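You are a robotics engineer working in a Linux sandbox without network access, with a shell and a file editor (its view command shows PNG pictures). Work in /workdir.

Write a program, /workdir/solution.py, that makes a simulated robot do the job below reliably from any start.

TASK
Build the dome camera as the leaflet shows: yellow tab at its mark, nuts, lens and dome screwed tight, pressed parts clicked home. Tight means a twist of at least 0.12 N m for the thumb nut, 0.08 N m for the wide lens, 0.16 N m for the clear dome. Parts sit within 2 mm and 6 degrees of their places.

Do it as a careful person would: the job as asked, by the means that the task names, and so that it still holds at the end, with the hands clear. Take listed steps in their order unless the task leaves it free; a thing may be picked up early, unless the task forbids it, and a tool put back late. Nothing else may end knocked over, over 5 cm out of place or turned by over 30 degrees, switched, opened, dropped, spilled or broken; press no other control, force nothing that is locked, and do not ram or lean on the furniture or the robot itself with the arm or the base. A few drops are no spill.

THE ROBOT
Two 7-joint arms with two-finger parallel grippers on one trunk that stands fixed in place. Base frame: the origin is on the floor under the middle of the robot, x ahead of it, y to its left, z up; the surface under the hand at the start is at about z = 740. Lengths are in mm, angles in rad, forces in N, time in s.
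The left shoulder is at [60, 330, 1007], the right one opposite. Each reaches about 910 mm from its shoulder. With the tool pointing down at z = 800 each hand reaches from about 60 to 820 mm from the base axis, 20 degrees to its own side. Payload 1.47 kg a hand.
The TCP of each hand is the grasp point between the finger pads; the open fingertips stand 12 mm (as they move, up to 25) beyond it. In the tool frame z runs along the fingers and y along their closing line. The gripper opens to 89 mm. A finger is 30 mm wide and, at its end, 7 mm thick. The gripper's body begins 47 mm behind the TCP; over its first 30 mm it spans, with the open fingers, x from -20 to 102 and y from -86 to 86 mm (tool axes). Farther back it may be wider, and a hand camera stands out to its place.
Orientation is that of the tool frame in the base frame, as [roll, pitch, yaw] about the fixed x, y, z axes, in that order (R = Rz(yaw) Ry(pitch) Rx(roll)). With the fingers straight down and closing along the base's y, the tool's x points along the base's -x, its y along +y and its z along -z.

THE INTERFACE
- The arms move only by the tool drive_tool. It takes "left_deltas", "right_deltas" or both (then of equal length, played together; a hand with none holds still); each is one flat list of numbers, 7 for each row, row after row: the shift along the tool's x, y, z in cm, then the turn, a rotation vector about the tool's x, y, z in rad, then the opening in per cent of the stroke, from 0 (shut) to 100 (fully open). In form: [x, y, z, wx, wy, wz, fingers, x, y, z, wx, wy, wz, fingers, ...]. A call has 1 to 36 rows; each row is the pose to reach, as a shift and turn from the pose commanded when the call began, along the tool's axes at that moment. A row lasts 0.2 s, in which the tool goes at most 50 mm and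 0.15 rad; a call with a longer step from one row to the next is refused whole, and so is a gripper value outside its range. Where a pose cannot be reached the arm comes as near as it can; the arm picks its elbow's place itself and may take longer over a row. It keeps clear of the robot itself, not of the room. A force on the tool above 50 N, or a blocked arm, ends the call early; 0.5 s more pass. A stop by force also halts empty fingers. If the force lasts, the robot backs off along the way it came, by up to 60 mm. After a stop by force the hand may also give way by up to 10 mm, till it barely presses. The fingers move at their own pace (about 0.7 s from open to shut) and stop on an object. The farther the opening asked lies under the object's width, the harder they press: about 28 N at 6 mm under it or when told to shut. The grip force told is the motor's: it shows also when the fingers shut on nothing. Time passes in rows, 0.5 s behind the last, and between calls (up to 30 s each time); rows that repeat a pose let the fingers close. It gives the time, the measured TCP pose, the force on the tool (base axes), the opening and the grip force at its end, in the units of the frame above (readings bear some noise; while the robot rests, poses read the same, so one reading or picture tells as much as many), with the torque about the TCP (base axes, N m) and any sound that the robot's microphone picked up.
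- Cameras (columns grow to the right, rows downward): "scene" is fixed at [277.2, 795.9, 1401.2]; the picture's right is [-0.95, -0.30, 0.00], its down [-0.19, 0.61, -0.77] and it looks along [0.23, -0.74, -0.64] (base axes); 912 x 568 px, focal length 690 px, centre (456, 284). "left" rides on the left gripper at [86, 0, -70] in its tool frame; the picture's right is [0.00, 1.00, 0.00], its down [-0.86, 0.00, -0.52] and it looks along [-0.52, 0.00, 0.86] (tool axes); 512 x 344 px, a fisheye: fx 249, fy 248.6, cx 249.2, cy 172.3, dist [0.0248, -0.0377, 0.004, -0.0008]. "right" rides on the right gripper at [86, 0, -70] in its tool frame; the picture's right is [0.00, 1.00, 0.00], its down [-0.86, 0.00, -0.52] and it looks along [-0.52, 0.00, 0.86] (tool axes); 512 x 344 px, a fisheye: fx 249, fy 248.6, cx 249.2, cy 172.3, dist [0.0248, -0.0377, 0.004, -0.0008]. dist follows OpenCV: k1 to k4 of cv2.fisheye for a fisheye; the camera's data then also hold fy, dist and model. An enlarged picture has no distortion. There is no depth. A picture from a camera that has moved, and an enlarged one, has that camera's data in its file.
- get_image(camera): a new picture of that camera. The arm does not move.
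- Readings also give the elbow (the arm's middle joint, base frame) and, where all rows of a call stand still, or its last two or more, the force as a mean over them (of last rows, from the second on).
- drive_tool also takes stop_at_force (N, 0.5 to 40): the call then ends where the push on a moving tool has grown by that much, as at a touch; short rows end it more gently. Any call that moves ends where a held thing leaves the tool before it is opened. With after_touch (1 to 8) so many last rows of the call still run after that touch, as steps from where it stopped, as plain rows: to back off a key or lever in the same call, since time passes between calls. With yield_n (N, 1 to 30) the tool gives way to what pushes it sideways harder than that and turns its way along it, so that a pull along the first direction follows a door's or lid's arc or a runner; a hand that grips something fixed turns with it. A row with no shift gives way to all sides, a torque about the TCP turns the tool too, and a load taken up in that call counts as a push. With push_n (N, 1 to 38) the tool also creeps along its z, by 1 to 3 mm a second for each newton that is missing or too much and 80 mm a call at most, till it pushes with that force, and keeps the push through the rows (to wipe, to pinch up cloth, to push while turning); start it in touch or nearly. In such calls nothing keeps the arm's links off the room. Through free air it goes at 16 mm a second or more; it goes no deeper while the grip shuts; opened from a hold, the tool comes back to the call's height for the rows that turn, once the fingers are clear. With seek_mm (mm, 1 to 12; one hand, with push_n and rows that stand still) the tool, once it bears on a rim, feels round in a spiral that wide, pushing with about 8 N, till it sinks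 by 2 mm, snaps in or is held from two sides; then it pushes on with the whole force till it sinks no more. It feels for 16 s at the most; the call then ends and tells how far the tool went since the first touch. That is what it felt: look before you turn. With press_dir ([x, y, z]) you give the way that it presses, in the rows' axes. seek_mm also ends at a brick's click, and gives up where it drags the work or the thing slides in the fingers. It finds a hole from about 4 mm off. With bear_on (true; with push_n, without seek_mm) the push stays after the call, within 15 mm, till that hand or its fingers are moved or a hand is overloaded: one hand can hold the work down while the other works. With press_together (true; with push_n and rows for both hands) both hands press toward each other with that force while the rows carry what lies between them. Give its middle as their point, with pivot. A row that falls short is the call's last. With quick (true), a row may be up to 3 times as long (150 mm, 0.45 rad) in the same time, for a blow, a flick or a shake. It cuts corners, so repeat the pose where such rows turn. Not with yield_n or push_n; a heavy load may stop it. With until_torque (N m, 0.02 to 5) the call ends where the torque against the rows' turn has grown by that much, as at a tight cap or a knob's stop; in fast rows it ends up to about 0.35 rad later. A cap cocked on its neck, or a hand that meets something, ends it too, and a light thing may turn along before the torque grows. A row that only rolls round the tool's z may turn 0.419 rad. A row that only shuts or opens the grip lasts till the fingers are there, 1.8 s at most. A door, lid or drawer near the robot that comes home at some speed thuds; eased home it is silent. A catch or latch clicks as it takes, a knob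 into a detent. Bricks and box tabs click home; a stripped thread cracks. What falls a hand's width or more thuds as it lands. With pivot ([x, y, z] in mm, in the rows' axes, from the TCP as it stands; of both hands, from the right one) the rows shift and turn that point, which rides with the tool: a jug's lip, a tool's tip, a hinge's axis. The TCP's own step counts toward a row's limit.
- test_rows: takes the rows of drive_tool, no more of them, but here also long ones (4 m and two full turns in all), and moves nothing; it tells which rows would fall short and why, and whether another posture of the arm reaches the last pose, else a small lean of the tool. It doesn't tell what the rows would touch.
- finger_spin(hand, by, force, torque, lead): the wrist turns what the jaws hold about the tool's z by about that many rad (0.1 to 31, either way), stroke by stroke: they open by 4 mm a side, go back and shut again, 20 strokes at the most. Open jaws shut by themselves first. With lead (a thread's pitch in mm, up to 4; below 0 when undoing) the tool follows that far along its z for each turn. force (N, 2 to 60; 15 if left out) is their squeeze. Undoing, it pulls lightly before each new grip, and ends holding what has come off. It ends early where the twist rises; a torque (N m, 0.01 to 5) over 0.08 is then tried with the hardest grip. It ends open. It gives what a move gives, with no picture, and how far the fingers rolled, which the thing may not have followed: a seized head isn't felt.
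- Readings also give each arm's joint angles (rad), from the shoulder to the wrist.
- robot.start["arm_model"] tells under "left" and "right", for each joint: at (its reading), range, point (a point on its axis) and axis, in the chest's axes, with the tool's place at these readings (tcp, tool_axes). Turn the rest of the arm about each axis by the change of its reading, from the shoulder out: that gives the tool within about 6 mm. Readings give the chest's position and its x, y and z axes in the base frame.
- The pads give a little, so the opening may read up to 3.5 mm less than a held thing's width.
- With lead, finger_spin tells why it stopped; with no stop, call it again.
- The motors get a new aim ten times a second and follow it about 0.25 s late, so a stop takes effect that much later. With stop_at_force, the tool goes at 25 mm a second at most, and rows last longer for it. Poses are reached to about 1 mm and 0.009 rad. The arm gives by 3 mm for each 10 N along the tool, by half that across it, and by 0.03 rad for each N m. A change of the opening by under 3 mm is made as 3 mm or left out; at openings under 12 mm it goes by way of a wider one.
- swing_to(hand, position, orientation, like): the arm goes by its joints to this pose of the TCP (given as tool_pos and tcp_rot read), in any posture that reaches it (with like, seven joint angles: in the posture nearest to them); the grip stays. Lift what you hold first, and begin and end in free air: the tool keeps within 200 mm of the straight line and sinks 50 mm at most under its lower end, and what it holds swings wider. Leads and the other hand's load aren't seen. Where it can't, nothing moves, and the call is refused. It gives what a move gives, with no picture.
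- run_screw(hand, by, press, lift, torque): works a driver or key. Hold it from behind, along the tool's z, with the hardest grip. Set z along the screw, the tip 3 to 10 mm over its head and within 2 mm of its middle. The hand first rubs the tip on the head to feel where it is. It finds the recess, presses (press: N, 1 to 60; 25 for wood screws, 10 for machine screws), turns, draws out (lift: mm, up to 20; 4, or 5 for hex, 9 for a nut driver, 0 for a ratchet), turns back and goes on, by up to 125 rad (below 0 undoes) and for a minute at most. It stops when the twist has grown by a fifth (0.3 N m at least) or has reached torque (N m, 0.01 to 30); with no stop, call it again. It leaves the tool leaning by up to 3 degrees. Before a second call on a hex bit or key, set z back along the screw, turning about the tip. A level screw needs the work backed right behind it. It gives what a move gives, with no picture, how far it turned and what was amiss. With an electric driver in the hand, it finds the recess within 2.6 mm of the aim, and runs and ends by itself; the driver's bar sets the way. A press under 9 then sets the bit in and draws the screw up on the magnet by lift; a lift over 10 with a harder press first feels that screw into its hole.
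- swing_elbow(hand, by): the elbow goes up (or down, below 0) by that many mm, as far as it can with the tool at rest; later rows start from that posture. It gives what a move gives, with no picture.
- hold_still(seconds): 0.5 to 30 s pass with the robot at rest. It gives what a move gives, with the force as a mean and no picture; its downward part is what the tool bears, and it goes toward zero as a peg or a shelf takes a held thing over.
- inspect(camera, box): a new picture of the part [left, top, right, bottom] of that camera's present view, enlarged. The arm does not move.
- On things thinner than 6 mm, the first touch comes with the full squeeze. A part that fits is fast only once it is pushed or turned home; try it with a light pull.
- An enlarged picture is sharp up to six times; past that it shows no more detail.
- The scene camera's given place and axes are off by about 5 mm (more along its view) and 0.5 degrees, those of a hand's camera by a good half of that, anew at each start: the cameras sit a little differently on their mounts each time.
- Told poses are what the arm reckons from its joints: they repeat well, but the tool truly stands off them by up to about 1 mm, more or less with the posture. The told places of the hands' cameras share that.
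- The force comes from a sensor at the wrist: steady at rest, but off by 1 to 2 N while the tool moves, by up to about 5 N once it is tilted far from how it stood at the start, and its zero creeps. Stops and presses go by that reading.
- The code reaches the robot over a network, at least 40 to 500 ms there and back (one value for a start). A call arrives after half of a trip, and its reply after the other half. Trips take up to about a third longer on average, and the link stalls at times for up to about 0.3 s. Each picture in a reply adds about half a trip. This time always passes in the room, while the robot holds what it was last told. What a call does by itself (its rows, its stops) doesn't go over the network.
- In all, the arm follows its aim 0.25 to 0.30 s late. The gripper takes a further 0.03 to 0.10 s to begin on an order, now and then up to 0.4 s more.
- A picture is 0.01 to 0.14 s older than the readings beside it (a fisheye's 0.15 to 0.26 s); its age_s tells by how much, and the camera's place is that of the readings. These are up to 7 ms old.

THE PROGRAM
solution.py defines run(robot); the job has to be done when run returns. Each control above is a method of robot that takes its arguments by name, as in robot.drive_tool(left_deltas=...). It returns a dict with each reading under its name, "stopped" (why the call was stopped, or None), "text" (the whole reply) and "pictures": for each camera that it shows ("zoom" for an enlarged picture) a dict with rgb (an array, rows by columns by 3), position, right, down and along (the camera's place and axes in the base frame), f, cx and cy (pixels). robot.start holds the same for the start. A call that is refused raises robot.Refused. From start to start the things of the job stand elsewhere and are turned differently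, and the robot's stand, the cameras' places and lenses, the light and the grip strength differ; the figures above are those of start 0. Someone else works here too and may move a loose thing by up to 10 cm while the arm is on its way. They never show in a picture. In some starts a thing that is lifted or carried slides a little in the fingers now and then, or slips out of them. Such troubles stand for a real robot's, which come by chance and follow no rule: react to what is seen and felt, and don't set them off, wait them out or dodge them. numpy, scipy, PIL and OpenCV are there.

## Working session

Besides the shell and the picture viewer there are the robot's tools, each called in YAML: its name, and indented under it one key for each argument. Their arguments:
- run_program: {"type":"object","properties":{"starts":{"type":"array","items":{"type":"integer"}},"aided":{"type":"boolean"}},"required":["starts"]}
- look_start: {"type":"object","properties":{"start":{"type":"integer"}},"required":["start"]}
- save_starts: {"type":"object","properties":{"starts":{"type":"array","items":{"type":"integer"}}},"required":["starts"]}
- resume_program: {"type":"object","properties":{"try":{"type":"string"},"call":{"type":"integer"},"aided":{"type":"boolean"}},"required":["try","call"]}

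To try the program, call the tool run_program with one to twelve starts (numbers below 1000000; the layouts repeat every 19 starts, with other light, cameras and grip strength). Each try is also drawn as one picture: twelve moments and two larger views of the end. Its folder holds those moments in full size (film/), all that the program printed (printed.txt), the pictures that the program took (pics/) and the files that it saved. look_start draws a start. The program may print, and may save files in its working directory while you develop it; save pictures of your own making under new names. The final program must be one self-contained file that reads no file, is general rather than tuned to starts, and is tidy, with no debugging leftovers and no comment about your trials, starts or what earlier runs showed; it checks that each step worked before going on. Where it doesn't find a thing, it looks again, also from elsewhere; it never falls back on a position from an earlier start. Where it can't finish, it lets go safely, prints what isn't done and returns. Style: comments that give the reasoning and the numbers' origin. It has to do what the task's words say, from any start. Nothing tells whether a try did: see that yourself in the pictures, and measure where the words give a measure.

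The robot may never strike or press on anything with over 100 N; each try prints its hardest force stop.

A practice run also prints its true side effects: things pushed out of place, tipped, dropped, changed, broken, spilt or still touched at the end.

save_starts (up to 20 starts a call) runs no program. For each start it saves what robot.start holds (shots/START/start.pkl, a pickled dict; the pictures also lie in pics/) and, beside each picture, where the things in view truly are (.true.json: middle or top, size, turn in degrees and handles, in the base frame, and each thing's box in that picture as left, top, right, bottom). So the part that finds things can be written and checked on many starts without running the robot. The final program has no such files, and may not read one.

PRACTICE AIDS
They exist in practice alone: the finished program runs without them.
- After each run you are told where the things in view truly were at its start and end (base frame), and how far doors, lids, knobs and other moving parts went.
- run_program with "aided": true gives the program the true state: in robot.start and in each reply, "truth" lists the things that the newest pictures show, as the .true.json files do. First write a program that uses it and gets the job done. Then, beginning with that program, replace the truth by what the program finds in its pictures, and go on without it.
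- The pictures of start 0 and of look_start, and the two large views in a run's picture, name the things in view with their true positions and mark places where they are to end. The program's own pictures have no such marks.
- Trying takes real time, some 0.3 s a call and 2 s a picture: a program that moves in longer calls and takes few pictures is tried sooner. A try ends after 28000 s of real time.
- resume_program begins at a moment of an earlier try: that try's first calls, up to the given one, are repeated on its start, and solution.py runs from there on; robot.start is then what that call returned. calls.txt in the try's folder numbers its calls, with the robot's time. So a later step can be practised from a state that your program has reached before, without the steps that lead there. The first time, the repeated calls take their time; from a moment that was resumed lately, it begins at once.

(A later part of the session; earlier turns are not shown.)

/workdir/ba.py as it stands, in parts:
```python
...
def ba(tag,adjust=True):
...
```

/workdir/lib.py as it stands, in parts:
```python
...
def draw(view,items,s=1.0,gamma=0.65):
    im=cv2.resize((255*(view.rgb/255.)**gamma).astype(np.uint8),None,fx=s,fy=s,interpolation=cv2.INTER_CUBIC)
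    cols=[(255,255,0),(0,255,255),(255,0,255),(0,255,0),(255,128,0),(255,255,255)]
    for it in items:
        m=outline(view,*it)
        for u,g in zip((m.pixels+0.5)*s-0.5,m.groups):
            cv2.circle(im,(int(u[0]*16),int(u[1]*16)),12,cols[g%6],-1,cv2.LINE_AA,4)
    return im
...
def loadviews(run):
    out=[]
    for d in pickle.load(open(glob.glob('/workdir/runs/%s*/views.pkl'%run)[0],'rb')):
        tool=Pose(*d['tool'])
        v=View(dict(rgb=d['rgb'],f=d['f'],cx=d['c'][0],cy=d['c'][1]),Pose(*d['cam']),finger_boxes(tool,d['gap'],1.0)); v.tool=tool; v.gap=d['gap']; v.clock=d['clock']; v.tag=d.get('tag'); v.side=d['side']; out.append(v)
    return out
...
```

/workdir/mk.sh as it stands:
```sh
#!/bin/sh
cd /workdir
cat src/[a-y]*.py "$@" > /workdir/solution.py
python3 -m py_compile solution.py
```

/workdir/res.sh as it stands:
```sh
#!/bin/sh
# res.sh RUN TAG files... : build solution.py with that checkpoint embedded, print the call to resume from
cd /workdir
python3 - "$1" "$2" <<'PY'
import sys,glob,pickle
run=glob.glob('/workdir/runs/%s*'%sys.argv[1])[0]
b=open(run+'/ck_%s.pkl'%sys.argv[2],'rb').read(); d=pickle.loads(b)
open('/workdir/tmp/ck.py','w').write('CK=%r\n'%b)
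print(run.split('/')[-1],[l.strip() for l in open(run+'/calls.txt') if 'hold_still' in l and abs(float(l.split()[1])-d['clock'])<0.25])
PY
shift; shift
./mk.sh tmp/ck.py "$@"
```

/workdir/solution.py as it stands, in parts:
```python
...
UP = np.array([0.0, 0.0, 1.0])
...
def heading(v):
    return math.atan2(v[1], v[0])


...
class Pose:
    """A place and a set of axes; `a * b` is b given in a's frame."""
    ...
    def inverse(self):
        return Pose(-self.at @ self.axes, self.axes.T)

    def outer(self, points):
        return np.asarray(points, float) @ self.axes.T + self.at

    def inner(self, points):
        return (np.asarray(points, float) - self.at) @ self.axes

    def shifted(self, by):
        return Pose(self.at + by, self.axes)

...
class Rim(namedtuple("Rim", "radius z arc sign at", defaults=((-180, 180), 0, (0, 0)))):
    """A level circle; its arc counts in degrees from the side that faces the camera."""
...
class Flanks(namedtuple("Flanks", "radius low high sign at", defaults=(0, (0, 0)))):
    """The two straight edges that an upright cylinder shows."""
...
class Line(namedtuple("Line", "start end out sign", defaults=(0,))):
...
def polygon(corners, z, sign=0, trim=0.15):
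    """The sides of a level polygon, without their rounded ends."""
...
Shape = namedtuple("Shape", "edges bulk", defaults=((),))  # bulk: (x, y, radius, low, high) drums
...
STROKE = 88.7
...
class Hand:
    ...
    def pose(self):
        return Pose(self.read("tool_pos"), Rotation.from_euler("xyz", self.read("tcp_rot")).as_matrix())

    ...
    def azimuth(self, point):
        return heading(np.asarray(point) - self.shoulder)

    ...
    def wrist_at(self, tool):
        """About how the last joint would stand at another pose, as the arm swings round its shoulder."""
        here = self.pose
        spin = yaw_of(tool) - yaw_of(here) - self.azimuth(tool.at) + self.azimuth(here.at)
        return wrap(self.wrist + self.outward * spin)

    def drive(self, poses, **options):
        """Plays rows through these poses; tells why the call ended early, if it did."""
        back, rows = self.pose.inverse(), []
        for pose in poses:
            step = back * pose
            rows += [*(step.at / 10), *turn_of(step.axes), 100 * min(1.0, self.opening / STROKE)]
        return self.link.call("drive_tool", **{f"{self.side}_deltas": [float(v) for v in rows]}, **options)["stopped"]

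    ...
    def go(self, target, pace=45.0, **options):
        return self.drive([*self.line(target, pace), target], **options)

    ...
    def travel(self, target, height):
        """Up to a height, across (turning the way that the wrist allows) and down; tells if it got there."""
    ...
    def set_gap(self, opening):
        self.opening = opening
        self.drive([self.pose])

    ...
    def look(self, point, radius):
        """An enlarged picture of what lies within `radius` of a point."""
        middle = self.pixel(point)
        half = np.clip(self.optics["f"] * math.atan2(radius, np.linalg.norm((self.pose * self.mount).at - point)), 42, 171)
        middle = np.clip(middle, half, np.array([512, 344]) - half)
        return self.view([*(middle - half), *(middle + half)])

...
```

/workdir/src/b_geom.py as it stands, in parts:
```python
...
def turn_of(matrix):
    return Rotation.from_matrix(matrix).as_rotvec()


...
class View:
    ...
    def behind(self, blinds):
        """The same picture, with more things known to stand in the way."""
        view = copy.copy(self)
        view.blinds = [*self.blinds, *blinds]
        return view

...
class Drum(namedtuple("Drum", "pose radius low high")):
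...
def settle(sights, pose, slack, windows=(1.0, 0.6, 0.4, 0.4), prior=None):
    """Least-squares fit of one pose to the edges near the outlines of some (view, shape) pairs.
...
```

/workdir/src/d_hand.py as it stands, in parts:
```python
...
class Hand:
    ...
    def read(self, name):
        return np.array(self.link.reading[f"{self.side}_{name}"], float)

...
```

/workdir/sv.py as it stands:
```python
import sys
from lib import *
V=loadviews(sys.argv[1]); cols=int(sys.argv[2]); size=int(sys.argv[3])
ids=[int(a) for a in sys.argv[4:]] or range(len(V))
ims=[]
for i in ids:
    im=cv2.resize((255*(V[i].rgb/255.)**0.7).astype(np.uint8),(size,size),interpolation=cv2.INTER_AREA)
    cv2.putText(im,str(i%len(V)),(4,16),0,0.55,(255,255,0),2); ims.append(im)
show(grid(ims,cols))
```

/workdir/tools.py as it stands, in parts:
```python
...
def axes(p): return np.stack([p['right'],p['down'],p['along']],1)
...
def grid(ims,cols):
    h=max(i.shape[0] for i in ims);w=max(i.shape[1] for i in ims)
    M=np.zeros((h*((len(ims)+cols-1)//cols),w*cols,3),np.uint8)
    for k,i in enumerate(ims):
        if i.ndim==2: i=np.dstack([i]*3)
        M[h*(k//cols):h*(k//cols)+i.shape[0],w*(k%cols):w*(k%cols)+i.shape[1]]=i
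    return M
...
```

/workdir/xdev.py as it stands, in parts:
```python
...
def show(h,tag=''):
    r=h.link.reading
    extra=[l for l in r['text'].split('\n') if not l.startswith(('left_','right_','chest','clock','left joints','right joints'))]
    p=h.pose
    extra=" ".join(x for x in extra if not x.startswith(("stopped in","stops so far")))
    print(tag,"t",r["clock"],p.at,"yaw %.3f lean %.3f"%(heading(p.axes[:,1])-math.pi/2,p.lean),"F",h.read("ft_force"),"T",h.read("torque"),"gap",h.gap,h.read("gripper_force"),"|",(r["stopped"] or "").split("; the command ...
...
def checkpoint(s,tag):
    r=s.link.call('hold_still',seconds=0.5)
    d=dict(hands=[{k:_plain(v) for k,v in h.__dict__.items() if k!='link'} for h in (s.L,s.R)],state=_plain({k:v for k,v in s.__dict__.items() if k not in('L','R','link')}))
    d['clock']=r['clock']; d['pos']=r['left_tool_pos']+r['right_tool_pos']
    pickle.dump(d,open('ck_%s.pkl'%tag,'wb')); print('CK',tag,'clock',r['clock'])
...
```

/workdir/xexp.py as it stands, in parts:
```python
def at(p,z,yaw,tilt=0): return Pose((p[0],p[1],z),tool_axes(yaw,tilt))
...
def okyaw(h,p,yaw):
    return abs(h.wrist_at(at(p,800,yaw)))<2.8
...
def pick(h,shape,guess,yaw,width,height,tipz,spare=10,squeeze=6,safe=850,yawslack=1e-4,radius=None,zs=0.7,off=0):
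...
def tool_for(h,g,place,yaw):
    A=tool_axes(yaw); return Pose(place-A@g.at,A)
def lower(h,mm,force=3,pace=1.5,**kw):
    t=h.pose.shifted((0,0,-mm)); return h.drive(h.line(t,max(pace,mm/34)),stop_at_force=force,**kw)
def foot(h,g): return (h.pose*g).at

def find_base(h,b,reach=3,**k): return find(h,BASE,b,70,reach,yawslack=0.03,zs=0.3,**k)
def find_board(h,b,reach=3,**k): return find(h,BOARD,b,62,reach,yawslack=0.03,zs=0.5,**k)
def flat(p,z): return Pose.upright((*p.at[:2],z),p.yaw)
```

View /workdir/tmp/m.png

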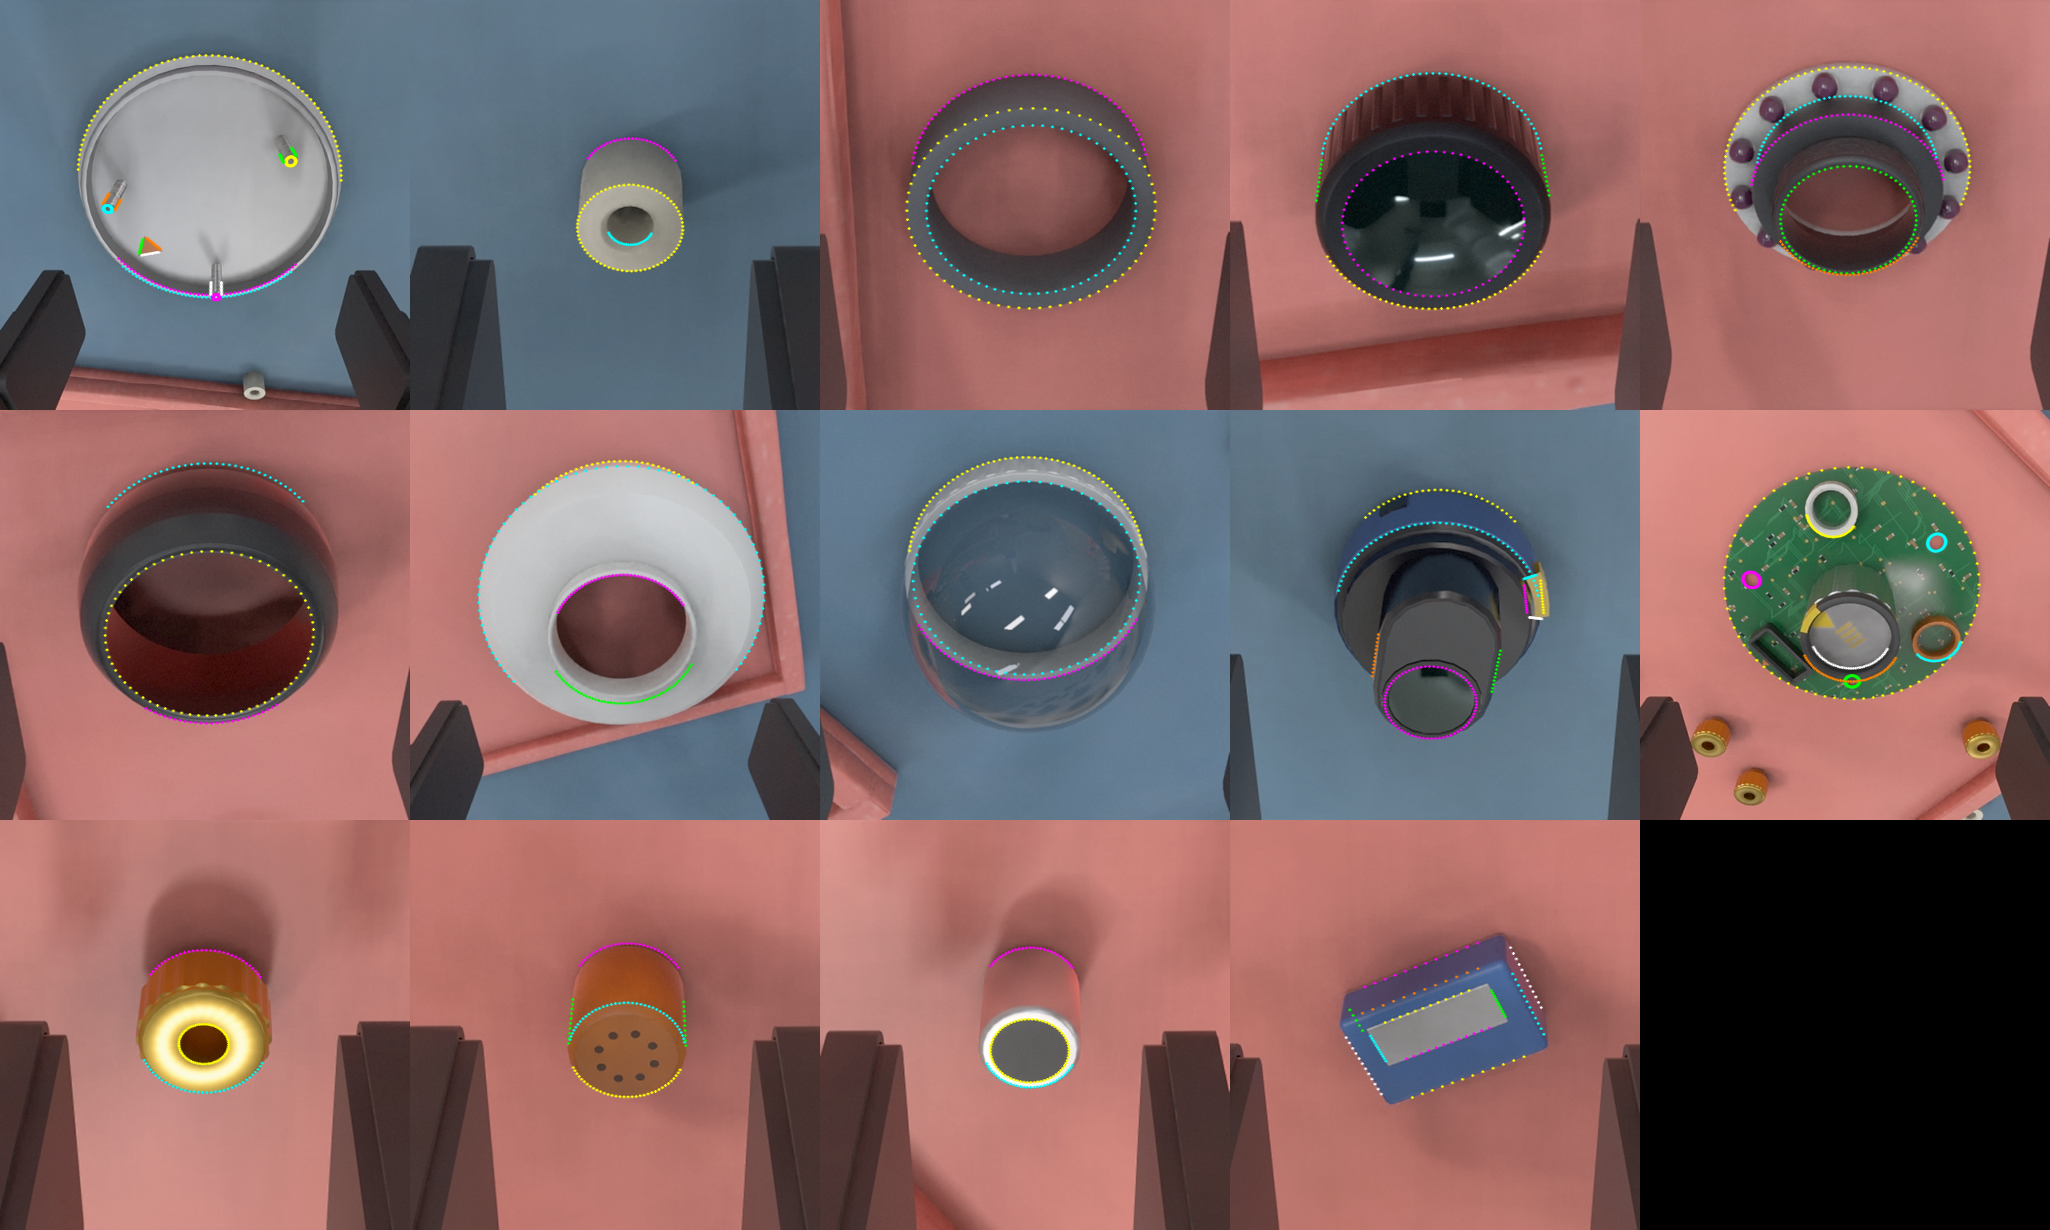

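```bash
cd /workdir && cat > src/c_shapes.py <<'EOF'
# ----------------------------------------------------------------------------------------------
# The kit. Sizes in mm, measured in enlarged pictures of the parts; z counts from a part's foot.
# ----------------------------------------------------------------------------------------------
NEAR, FAR = (-80, 80), (110, 250)
STUDS = [(0.0, 37.5), (-29.55, -23.1), (29.55, -23.1)]
STUD_TOP = 24.5
MIC_SOCKET, CAPSULE_SOCKET, SLOT = (-31.2, 16.9), (31.2, 16.9), (0, -35.3)
BASE = Shape([Rim(55.46, 3.3, NEAR, -1), Rim(51.8, 9.85, (130, 230), -1), Rim(50.22, 9.7, (125, 235), 1),
              *polygon([(0, -46.3), (-6.1, -35.8), (6.1, -35.8)], 3.5),
              *[Rim(1.57, STUD_TOP, at=s) for s in STUDS], *[Flanks(2.4, 16, 23, at=s) for s in STUDS]])
SLEEVE = Shape([Rim(6.41, 10.35), Rim(2.84, 9.7, FAR, 1), Rim(6.58, -0.1, (-60, 60))])
NUT = Shape([Rim(2.9, 11.2, sign=1), Rim(7.5, 10.85, FAR), Rim(7.8, 3.0, (-60, 60))])
CAPSULE = Shape([Rim(6.82, 12.6, FAR), Rim(6.83, 12.45, NEAR, -1), Rim(7.2, 0.25, (-60, 60)), Flanks(6.9, 3, 11)])
MICROPHONE = Shape([Rim(4.53, 13.43, sign=1), Rim(5.39, 13.26, FAR), Rim(5.94, 0.26, (-60, 60))])
BOARD = Shape([Rim(47.37, 1.72), *[Rim(3.07, 1.93, at=s) for s in STUDS],
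               Rim(15.85, 29.57, FAR), Rim(13.17, 25.8, FAR, -1),
               Rim(8.35, 6.97, FAR, -1, MIC_SOCKET), Rim(9.17, 6.95, FAR, 0, CAPSULE_SOCKET)],
              [(0, 0, 16.5, 1.6, 25)])
IR_RING = Shape([Rim(22.36, 1.38, (-110, 110)), Rim(16.53, 0.95, NEAR, 1), Rim(16.94, 7.92, NEAR),
                 Rim(11.4, 14.77, NEAR), Rim(12.72, 13.73, FAR)], [(0, 0, 13, 0, 13)])
LENS = Shape([Rim(14.8, 11.1, FAR, 1), Rim(14.98, -0.2, (-60, 60), 1), Rim(11.39, 12.45), Flanks(14.92, 1, 10, 1)])
SEAL = Shape([Rim(18.31, 9.34), Rim(15.46, 9.17), Rim(18.4, -0.25, NEAR, 1)])
LINER = Shape([Rim(19.49, 22.36), Rim(26.22, 0.5, (-50, 50), 1), Rim(20.96, 23.0, (140, 220), 1)])
HOUSING = Shape([Rim(55.54, 0, (-35, 35)), Rim(55.52, 25.48, (-120, 120)), Rim(25.13, 39.97, (-60, 60), 1)])
DOME = Shape([Rim(29.59, 0, NEAR), Rim(27.38, 9.08), Rim(29.34, 9.0, FAR)])
MODULE = Shape([Rim(12.55, 0, (-50, 50)), Rim(12.47, 7.96, NEAR, 1), Rim(5.36, 19.93, at=(0, 5)),
                *[Line((7 * s, -3, 18.8), (7 * s, 3, 18.8), (s, 0, 0)) for s in (-1, 1)],
                *polygon([(-11.0, -0.4), (-13.3, -0.4), (-11.4, -6.9), (-9.6, -5.8)], 7.5, -1)],
               [(0, -3, 7, 9, 18.5), (0, 3, 7, 9, 18.5)])


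def rectangle(x, y, half_x, half_y):
    return [(x - half_x, y - half_y), (x + half_x, y - half_y), (x + half_x, y + half_y), (x - half_x, y + half_y)]


CARD = Shape([*polygon(rectangle(0, -2.04, 7.87, 2.91), 6.6, -1), *polygon(rectangle(0, -0.1, 10.85, 6.78), 6.1),
              *polygon(rectangle(0, 0, 10.85, 6.97), 0.3)], [(-4, 0, 6.6, 0, 6), (4, 0, 6.6, 0, 6)])


EOF
python3 ba.py 0 | cut -c1-120
cat > e4.py <<'EOF'
def exact_foot(h,g,place,yaw=None,tol=0.3):
    for i in range(3):
        d=place-foot(h,g)
        if np.linalg.norm(d[:2])<tol: break
        t=h.pose.shifted(d); h.drive([t.shifted((0,0,2)),t,t])
    print('  aim miss',place-foot(h,g))
def main(robot,s):
    L,R=s.L,s.R
    b=s.T['camera base'][0]
    L.opening=STROKE; L.travel(at(b.at+(30,0,0),830,0.0),860); b=find_base(L,b,6)
    for k,sl in enumerate(s.T['spacer sleeve']):
        g=pick(L,SLEEVE,sl,L.azimuth(sl.at)+0.6 if k else 1.33,13,11,4,off=0 if k else -10)
        st=b.outer((*STUDS[k],STUD_TOP))
        yaw=heading(st-b.at)
        if not okyaw(L,st,yaw): yaw+=math.pi
        L.travel(tool_for(L,g,st+4*UP,yaw),830)
        b=find_base(L,flat(b,740)); st=b.outer((*STUDS[k],STUD_TOP))
        L.go(tool_for(L,g,st+1.5*UP,yaw)); exact_foot(L,g,st+1.5*UP)
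        stop=lower(L,1.5+21.5-3.5,force=6); show(L,'lowered'); print('foot',b.inner(foot(L,g)))
        L.set_gap(19); L.go(L.pose.shifted((0,0,30)),pace=10)
    b=find_base(L,flat(b,740))
    s.b=b
    checkpoint(s,'sleeves')
    bd=s.T['round board'][0]
    g=pick(L,BOARD,bd,bd.yaw+(0 if okyaw(L,bd.at,bd.yaw) else math.pi),32,29.6,14,spare=14,yawslack=0.05,radius=65,zs=0.3)
    s.g=g
    t=(b*Pose((0,0,STUD_TOP+1.5)))*g.inverse(); print('wrist',L.wrist_at(t),t.lean)
    L.travel(t,870); exact_foot(L,g,b.at+(STUD_TOP+1.5)*UP)
    v=L.look(b.at+20*UP,70)
    checkpoint(s,'board_over')
    lower(L,16,force=6); show(L,'board'); print(b.inner(foot(L,g)))
    L.look(b.at+20*UP,70)
    L.set_gap(45); L.go(L.pose.shifted((0,0,40)),pace=10)
    s.bd=find_board(L,b*Pose((0,0,13.7)))
    checkpoint(s,'board')
    g=pick(L,NUT,s.T['thumb nut'][1],0.6,15,12,5.5,off=9)
    s.g=g
    k=0; st=s.bd.outer((*STUDS[k],11)); yaw=heading(st-b.at)
    L.travel(tool_for(L,g,st+4*UP,yaw),850)
    s.bd=find_board(L,s.bd); st=s.bd.outer((*STUDS[k],11))
    L.go(tool_for(L,g,st+1.5*UP,yaw)); exact_foot(L,g,st+1.5*UP)
    lower(L,8,force=4,pace=1); show(L,'nut'); print(s.bd.inner(foot(L,g)))
    L.look(st,20)
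    checkpoint(s,'nut_on')
EOF
./res.sh 008 cal xdev.py xexp.py e4.py
```

```text
BASE z 0.02+-0.34 fwd bias -0.17 scatter [0.16 0.22 0.23 0.12] yaw 128.7 sup 0.88 min 0.80
SLEEVE z -0.06+-0.14 fwd bias -0.20 scatter [0.22 0.28 0.09 0.  ] yaw -0.0 sup 1.00 min 0.99
SEAL z -0.38+-0.12 fwd bias -0.20 scatter [0.21 0.18 0.11 0.  ] yaw -0.0 sup 0.99 min 0.97
LENS z -0.12+-0.15 fwd bias -0.24 scatter [0.18 0.18 0.05 0.  ] yaw 0.0 sup 0.91 min 0.83
IR_RING z -0.27+-0.17 fwd bias -0.08 scatter [0.22 0.14 0.12 0.  ] yaw 0.0 sup 0.88 min 0.86
LINER z -0.22+-0.36 fwd bias 0.02 scatter [0.32 0.07 0.36 0.  ] yaw 0.0 sup 0.83 min 0.72
HOUSING z -0.25+-0.13 fwd bias -0.19 scatter [0.19 0.2  0.12 0.  ] yaw 0.0 sup 0.99 min 0.98
DOME z 0.04+-0.21 fwd bias -0.03 scatter [0.09 0.19 0.2  0.  ] yaw 0.0 sup 0.96 min 0.95
MODULE z 0.24+-0.26 fwd bias 0.02 scatter [0.37 0.28 0.15 0.9 ] yaw -51.0 sup 0.73 min 0.65
BOARD z 0.14+-0.34 fwd bias -0.43 scatter [0.4  0.28 0.25 0.05] yaw -118.1 sup 0.90 min 0.80
NUT z -0.08+-0.09 fwd bias -0.10 scatter [0.15 0.21 0.08 0.  ] yaw 0.0 sup 0.99 min 0.93
CAPSULE z -0.06+-0.13 fwd bias -0.19 scatter [0.21 0.31 0.08 0.  ] yaw -0.0 sup 0.89 min 0.81
MICROPHONE z -0.06+-0.15 fwd bias -0.09 scatter [0.24 0.19 0.11 0.  ] yaw -0.0 sup 1.00 min 0.99
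CARD z -0.09+-0.19 fwd bias -0.26 scatter [0.22 0.3  0.16 0.13] yaw 152.6 sup 0.94 min 0.86
008_start0 ['15 17.5 s hold_still']
```

resume_program:
  try: "008_start0"
  call: 15

```text
start 0: the program ran to its end; ended at 165 s after 95 calls; force stops 0; side effects: dome nut1 is still touched; picture: runs/016_start0/film.png
truly, at the start (base frame, mm): camera base middle [524.0, 42.0, 752.0], turned 129.0 degrees; spacer sleeve middle [506.0, 176.0, 745.0], turned 43.0 degrees; spacer sleeve middle [659.0, 41.0, 745.0], turned -25.0 degrees; spacer sleeve middle [386.0, 10.0, 745.0], turned 13.0 degrees; round board middle [598.0, 287.0, 763.0], turned -118.0 degrees; drying capsule middle [526.0, 372.0, 755.0], turned -29.0 degrees; light seal middle [414.0, -163.0, 753.0], turned 93.0 degrees; dome liner middle [622.0, -170.0, 760.0], turned 62.0 degrees; thumb nut middle [561.0, 207.0, 754.0], turned -130.0 degrees; thumb nut middle [485.0, 292.0, 754.0], turned -104.0 degrees; thumb nut middle [512.0, 319.0, 754.0], turned 47.0 degrees; microphone middle [512.0, 436.0, 755.0], turned 136.0 degrees; radio card middle [477.0, 399.0, 751.0], turned 153.0 degrees; night module middle [720.0, 67.0, 750.0], turned -51.0 degrees; infrared ring middle [511.0, -159.0, 755.0], turned 153.0 degrees; wide lens middle [408.0, -251.0, 754.0], turned -1.0 degrees
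truly, at the end (base frame, mm): camera base middle [524.0, 41.0, 752.0], turned 129.0 degrees; spacer sleeve middle [495.0, 17.0, 749.0], turned -155.0 degrees; spacer sleeve middle [562.0, 33.0, 749.0], turned 141.0 degrees; spacer sleeve middle [525.0, 79.0, 749.0], turned 114.0 degrees; round board middle [525.0, 42.0, 780.0], turned 122.0 degrees; drying capsule middle [526.0, 372.0, 755.0], turned -29.0 degrees; light seal middle [414.0, -163.0, 753.0], turned 93.0 degrees; dome liner middle [622.0, -170.0, 760.0], turned 62.0 degrees; thumb nut middle [561.0, 207.0, 754.0], turned -130.0 degrees; thumb nut middle [490.0, 21.0, 773.0], turned 78.0 degrees; thumb nut middle [512.0, 319.0, 754.0], turned 47.0 degrees; microphone middle [512.0, 436.0, 755.0], turned 136.0 degrees; radio card middle [477.0, 399.0, 751.0], turned 153.0 degrees; night module middle [720.0, 67.0, 750.0], turned -51.0 degrees; infrared ring middle [511.0, -159.0, 755.0], turned 153.0 degrees; wide lens middle [408.0, -251.0, 754.0], turned -1.0 degrees
 [524.06  40.73 740.35] yaw 128.88 sup 0.69 397
  aim miss [ 0.15 -0.1  -0.16]
lowered t 41.0 [502.5  22.9 776.3] yaw -2.472 lean 0.002 F [ 0.2 -0.1  0.2] T [0.01 0.03 0.  ] gap 12.7 22.3 |  
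foot [-0.32 37.7   6.76]
 view 4 [658.83  40.39 740.61] yaw -25.00 sup 0.96 125
gripped t 55.9 [659.1  40.3 769.9] yaw 0.151 lean 0.003 F [0.3 0.1 0.3] T [-0.01  0.05  0.  ] gap 12.7 21.1 |  
 in hand view 5 [ 0.34  0.11 29.29] [ 0.09  0.03 29.05] [-0.  0.  0.] sup 0.95 98
 view 6 [524.78  40.63 740.59] yaw 128.63 sup 0.76 211
  aim miss [0.27 0.1  0.02]
lowered t 71.3 [561.3  31.9 777.2] yaw -3.373 lean 0.004 F [-0.3  1.   2.3] T [-0.05 -0.01  0.01] gap 12.7 21.2 |  
foot [-29.6  -23.15   7.58]
 view 7 [386.13   8.74 740.46] yaw 13.00 sup 0.96 125
gripped t 90.1 [386.8   9.1 769.6] yaw -0.175 lean 0.008 F [ 0.3  0.3 -0.1] T [-0.03  0.05  0.  ] gap 12.0 17.4 |  
 in hand view 8 [ 0.4  -0.58 29.15] [ 0.51  0.05 29.02] [0. 0. 0.] sup 1.00 92
 view 9 [524.28  40.56 740.6 ] yaw 128.54 sup 0.82 403
  aim miss [-0.23 -0.49 -0.14]
lowered t 104.0 [524.3  78.5 776.8] yaw -4.702 lean 0.005 F [-0.3  0.4  1.9] T [-0.02  0.02  0.02] gap 12.0 18.0 |  
foot [ 29.4  -23.41   7.14]
 view 10 [524.42  40.63 740.48] yaw 128.58 sup 0.95 404
CK sleeves clock 107.7
 view 11 [598.89 286.54 748.16] yaw -118.16 sup 0.92 429
gripped t 118.2 [598.8 286.9 787.2] yaw -2.060 lean 0.005 F [ 0.4  0.2 -0.1] T [-0.06  0.04  0.01] gap 31.5 21.7 |  
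 in hand view 12 [-0.4   0.1  39.04] [-0.35 -0.05 39.42] [ 0.   -0.01  0.  ] sup 0.84 332
wrist -0.9410594356841706 0.010153349541633622
  aim miss [-0.42  0.09 -0.2 ]
CK board_over clock 129.5
board t 131.1 [524.9  40.4 805.1] yaw -4.041 lean 0.007 F [-0.1  0.5  0.2] T [-0.06  0.03  0.  ] gap 31.5 21.7 | stopped in row 5 (left hand): the force on the tool changed by as much as was asked 
[-0.38 -0.22 25.2 ]
 view 15 [522.7   41.24 753.55] yaw 128.80 sup 0.39 437
CK board clock 135.1
 view 16 [485.78 291.68 748.11] yaw -104.00 sup 0.97 135
gripped t 148.8 [493.3 298.1 778.9] yaw 0.601 lean 0.003 F [ 0.   0.  -0.1] T [-0.01  0.02  0.01] gap 15.2 28.2 |  
 in hand view 17 [ 9.74 -1.03 30.82] [ 9.53  0.   30.82] [0. 0. 0.] sup 0.98 130
 view 18 [518.87  43.51 753.84] yaw 128.71 sup 0.41 435
  aim miss [ 0.03 -0.43 -0.52]
nut t 164.2 [481.8  14.8 797.7] yaw -2.507 lean 0.008 F [ 0.  -0.1  0.8] T [0.01 0.01 0.  ] gap 15.2 28.1 | stopped in row 3 (left hand): the force on the tool changed by as much as was asked 
[ 0.24 37.52 13.  ]
CK nut_on clock 165.4
real 204
```

```bash
cd /workdir && cat > t11.py <<'EOF'
from lib import *
V=loadviews('016'); d=pickle.load(open('runs/016_start0/ck_board_over.pkl','rb'))['state']; b=Pose(*d['b'][1:]); g=Pose(*d['g'][1:])
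ims=[]
for i in (13,14):
    v=V[i]; p=v.tool*g
    f=settle([(v,BOARD)],p,(1,1,1,0.02,0.02,0.02)); print('board',b.inner(p.at),b.inner(f.pose.at),np.degrees(turn_of(b.axes.T@f.pose.axes)),f.support)
    vb=v.behind([Drum(f.pose,48,0,2)])
    fb=settle([(vb,BASE)],b,(2,2,0.3,1e-3,1e-3,0.005)); print('base',b.inner(fb.pose.at),fb.support,fb.count)
    ims.append(draw(vb,[(BASE,b)],1.9))
ims.append(draw(V[12],[(BOARD,V[12].tool*g)],1.9)); ims.append(draw(V[15],[(BASE,b)],1.9))
show(grid(ims,2))
EOF
python3 t11.py
```

```text
board [-0.33 -0.28 26.2 ] [-0.24 -0.26 25.81] [ 0.13 -0.06 -0.02] 0.5843373493975904
base [-0.12  0.2   0.12] 1.0 70
board [-0.38 -0.17 25.2 ] [-0.4  -0.13 24.98] [ 0.22 -0.44 -0.53] 0.6156156156156156
base [0.06 0.33 0.12] 1.0 70
```

View /workdir/tmp/m.png

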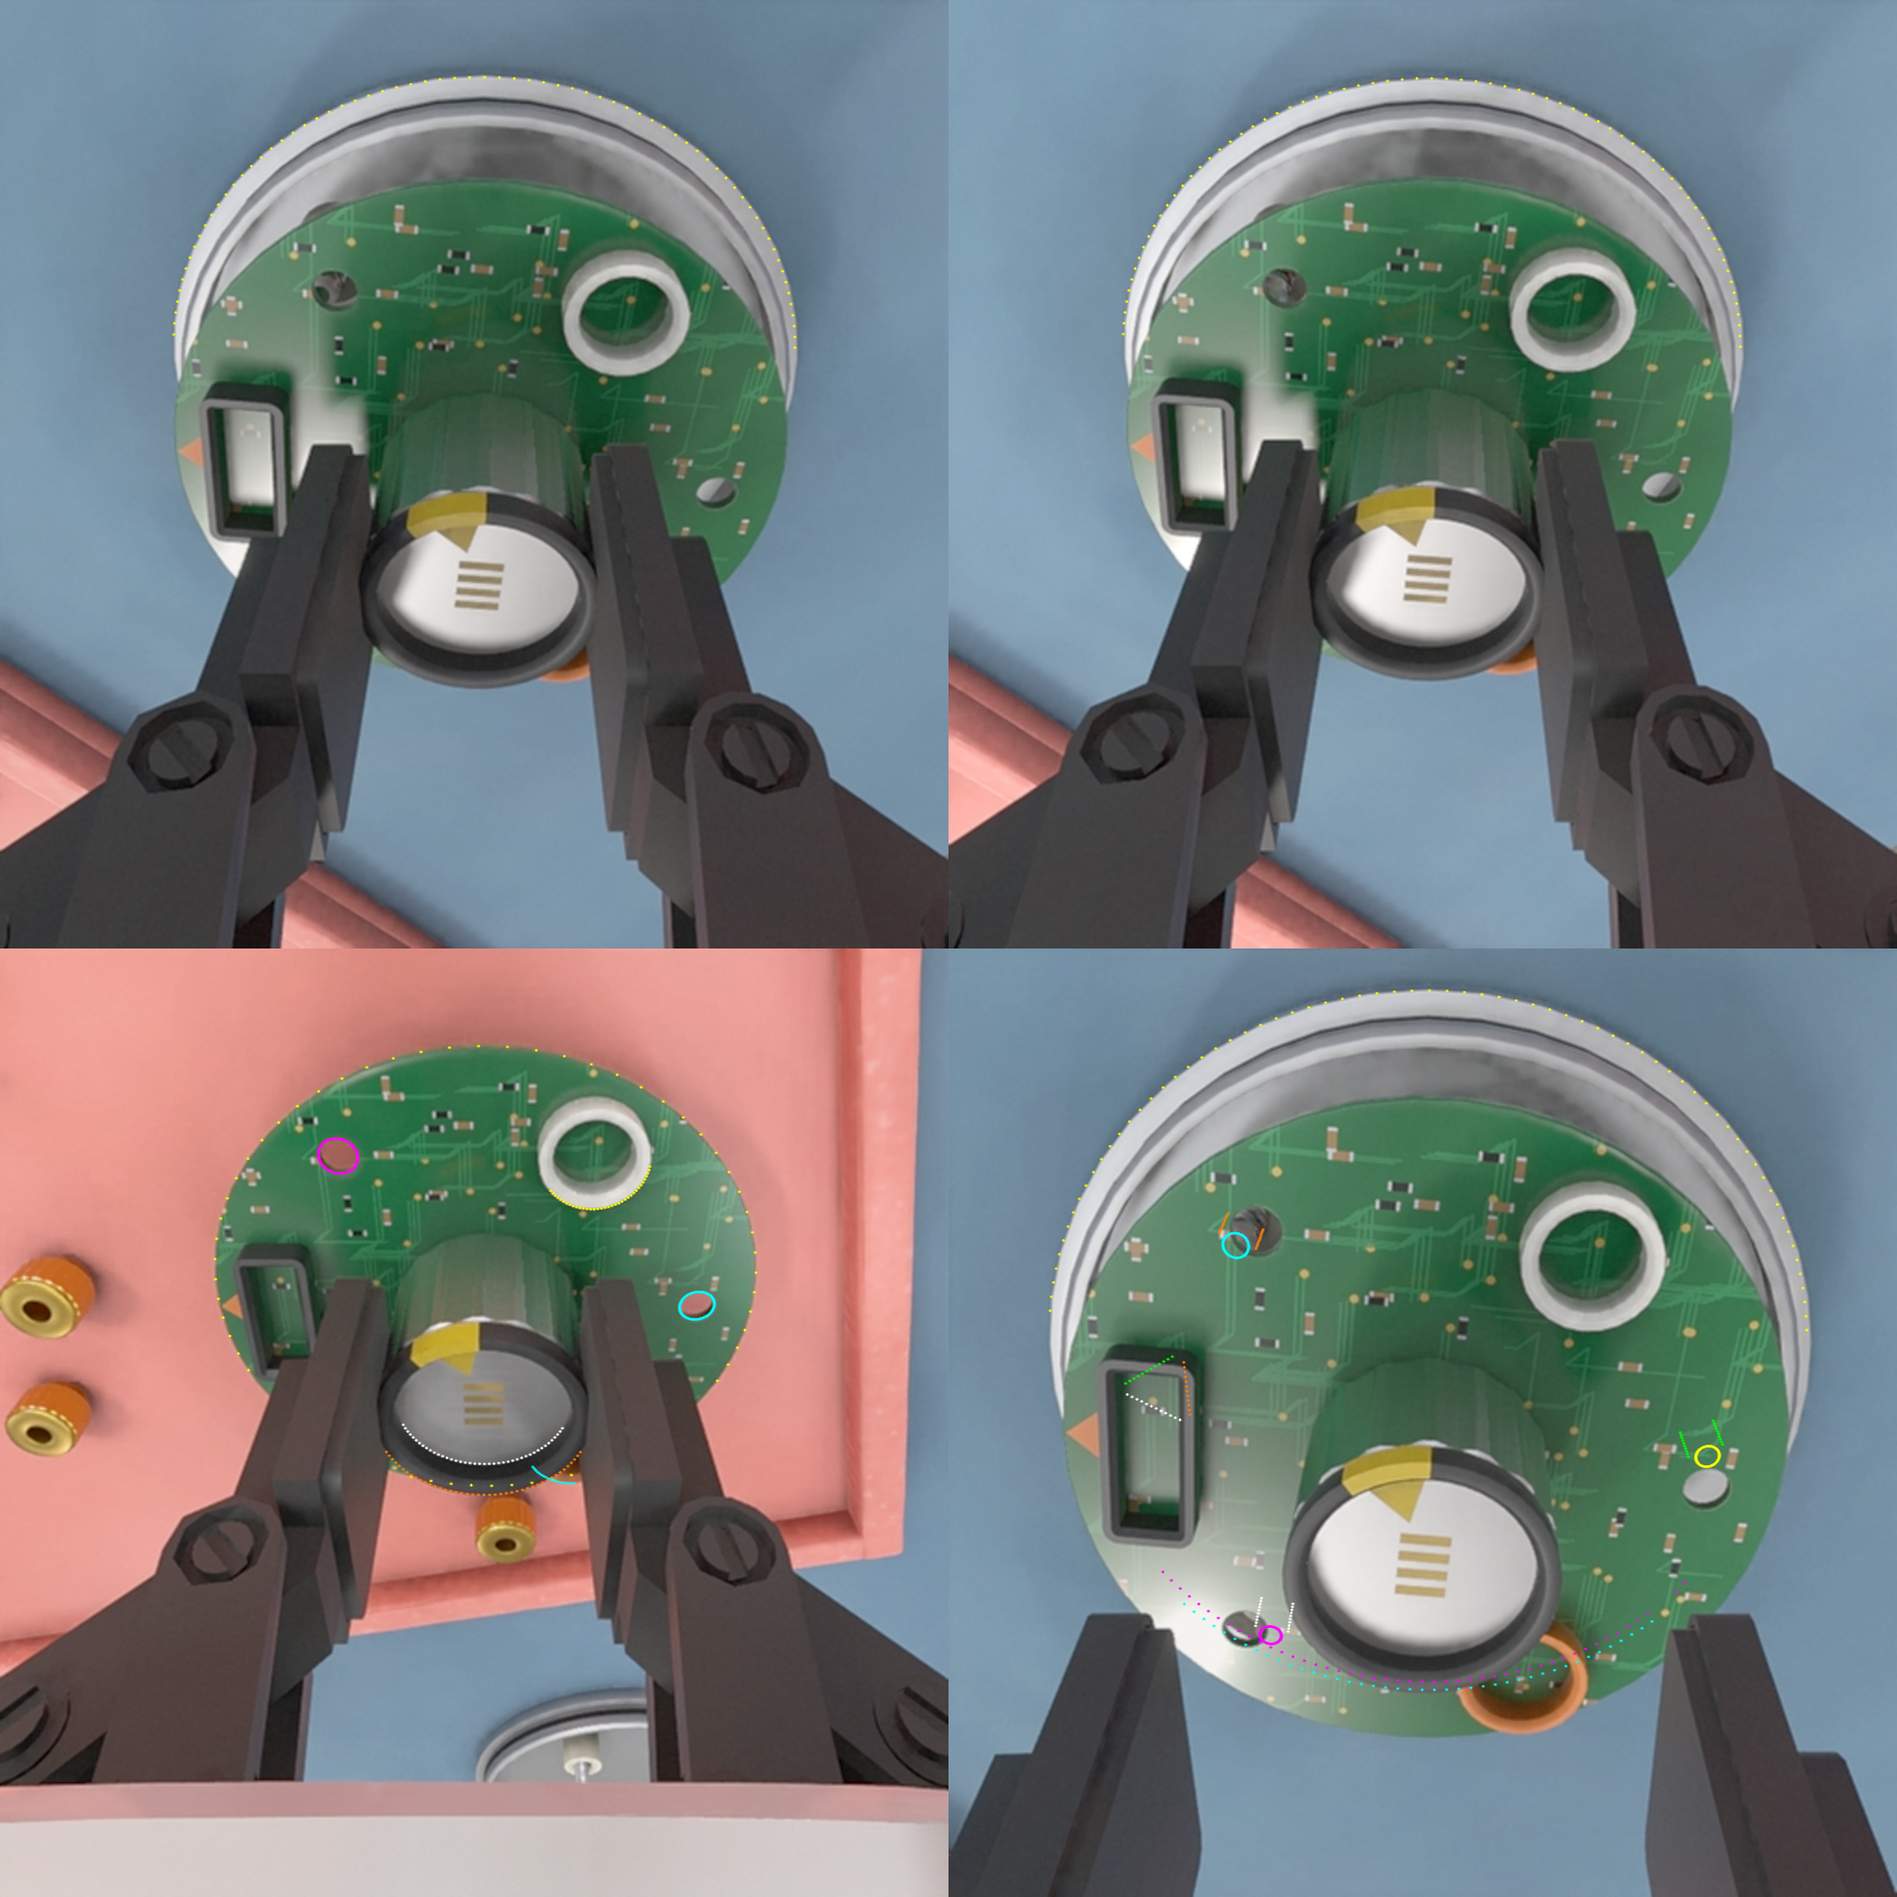

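```bash
cd /workdir && python3 - <<'EOF'
s=open('e4.py').read()
a=s.index('def main')
open('xexp.py','a').write(s[:a]+'''def still(h,n,**kw): return h.drive([h.pose]*n,**kw)
''')
open('e4.py','w').write(s[a:])
EOF
cat > e6.py <<'EOF'
def main(robot,s):
    L,R=s.L,s.R; b=s.b; g=s.g
    def where(): 
        p=b.inverse()*(L.pose*g); print('   ',p.at,np.degrees(turn_of(p.axes)))
    t0=L.pose
    for off in [(0.8,0,0),(-1,1,0),(0,-1.5,0),(0,0,0)]:
        L.drive([Pose((*L.pose.at[:2],t0.at[2]+3),L.pose.axes)]*2); L.go(t0.shifted(off)); where()
        lower(L,4,force=2,pace=1); show(L,'touch'); where()
        still(L,2,push_n=8,seek_mm=3); show(L,'seek'); where()
    L.look(b.at+20*UP,70)
    L.set_gap(45); L.go(L.pose.shifted((0,0,40)),pace=10)
    s.bd=find_board(L,b*Pose((0,0,13.7)))
    checkpoint(s,'board')
    g=pick(L,NUT,s.T['thumb nut'][1],0.6,15,12,5.5,off=9)
    s.g=g
    k=0; st=s.bd.outer((*STUDS[k],11)); yaw=heading(st-b.at)
    L.travel(tool_for(L,g,st+4*UP,yaw),850)
    s.bd=find_board(L,s.bd); st=s.bd.outer((*STUDS[k],11))
    L.go(tool_for(L,g,st+1.5*UP,yaw)); exact_foot(L,g,st+1.5*UP)
    lower(L,8,force=4,pace=1); show(L,'nut'); print(s.bd.inner(foot(L,g)))
    L.look(st,20)
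    checkpoint(s,'nut_on')
EOF
./res.sh 016 board_over xdev.py xexp.py e6.py
```

```text
016_start0 ['83 129.5 s hold_still']
```

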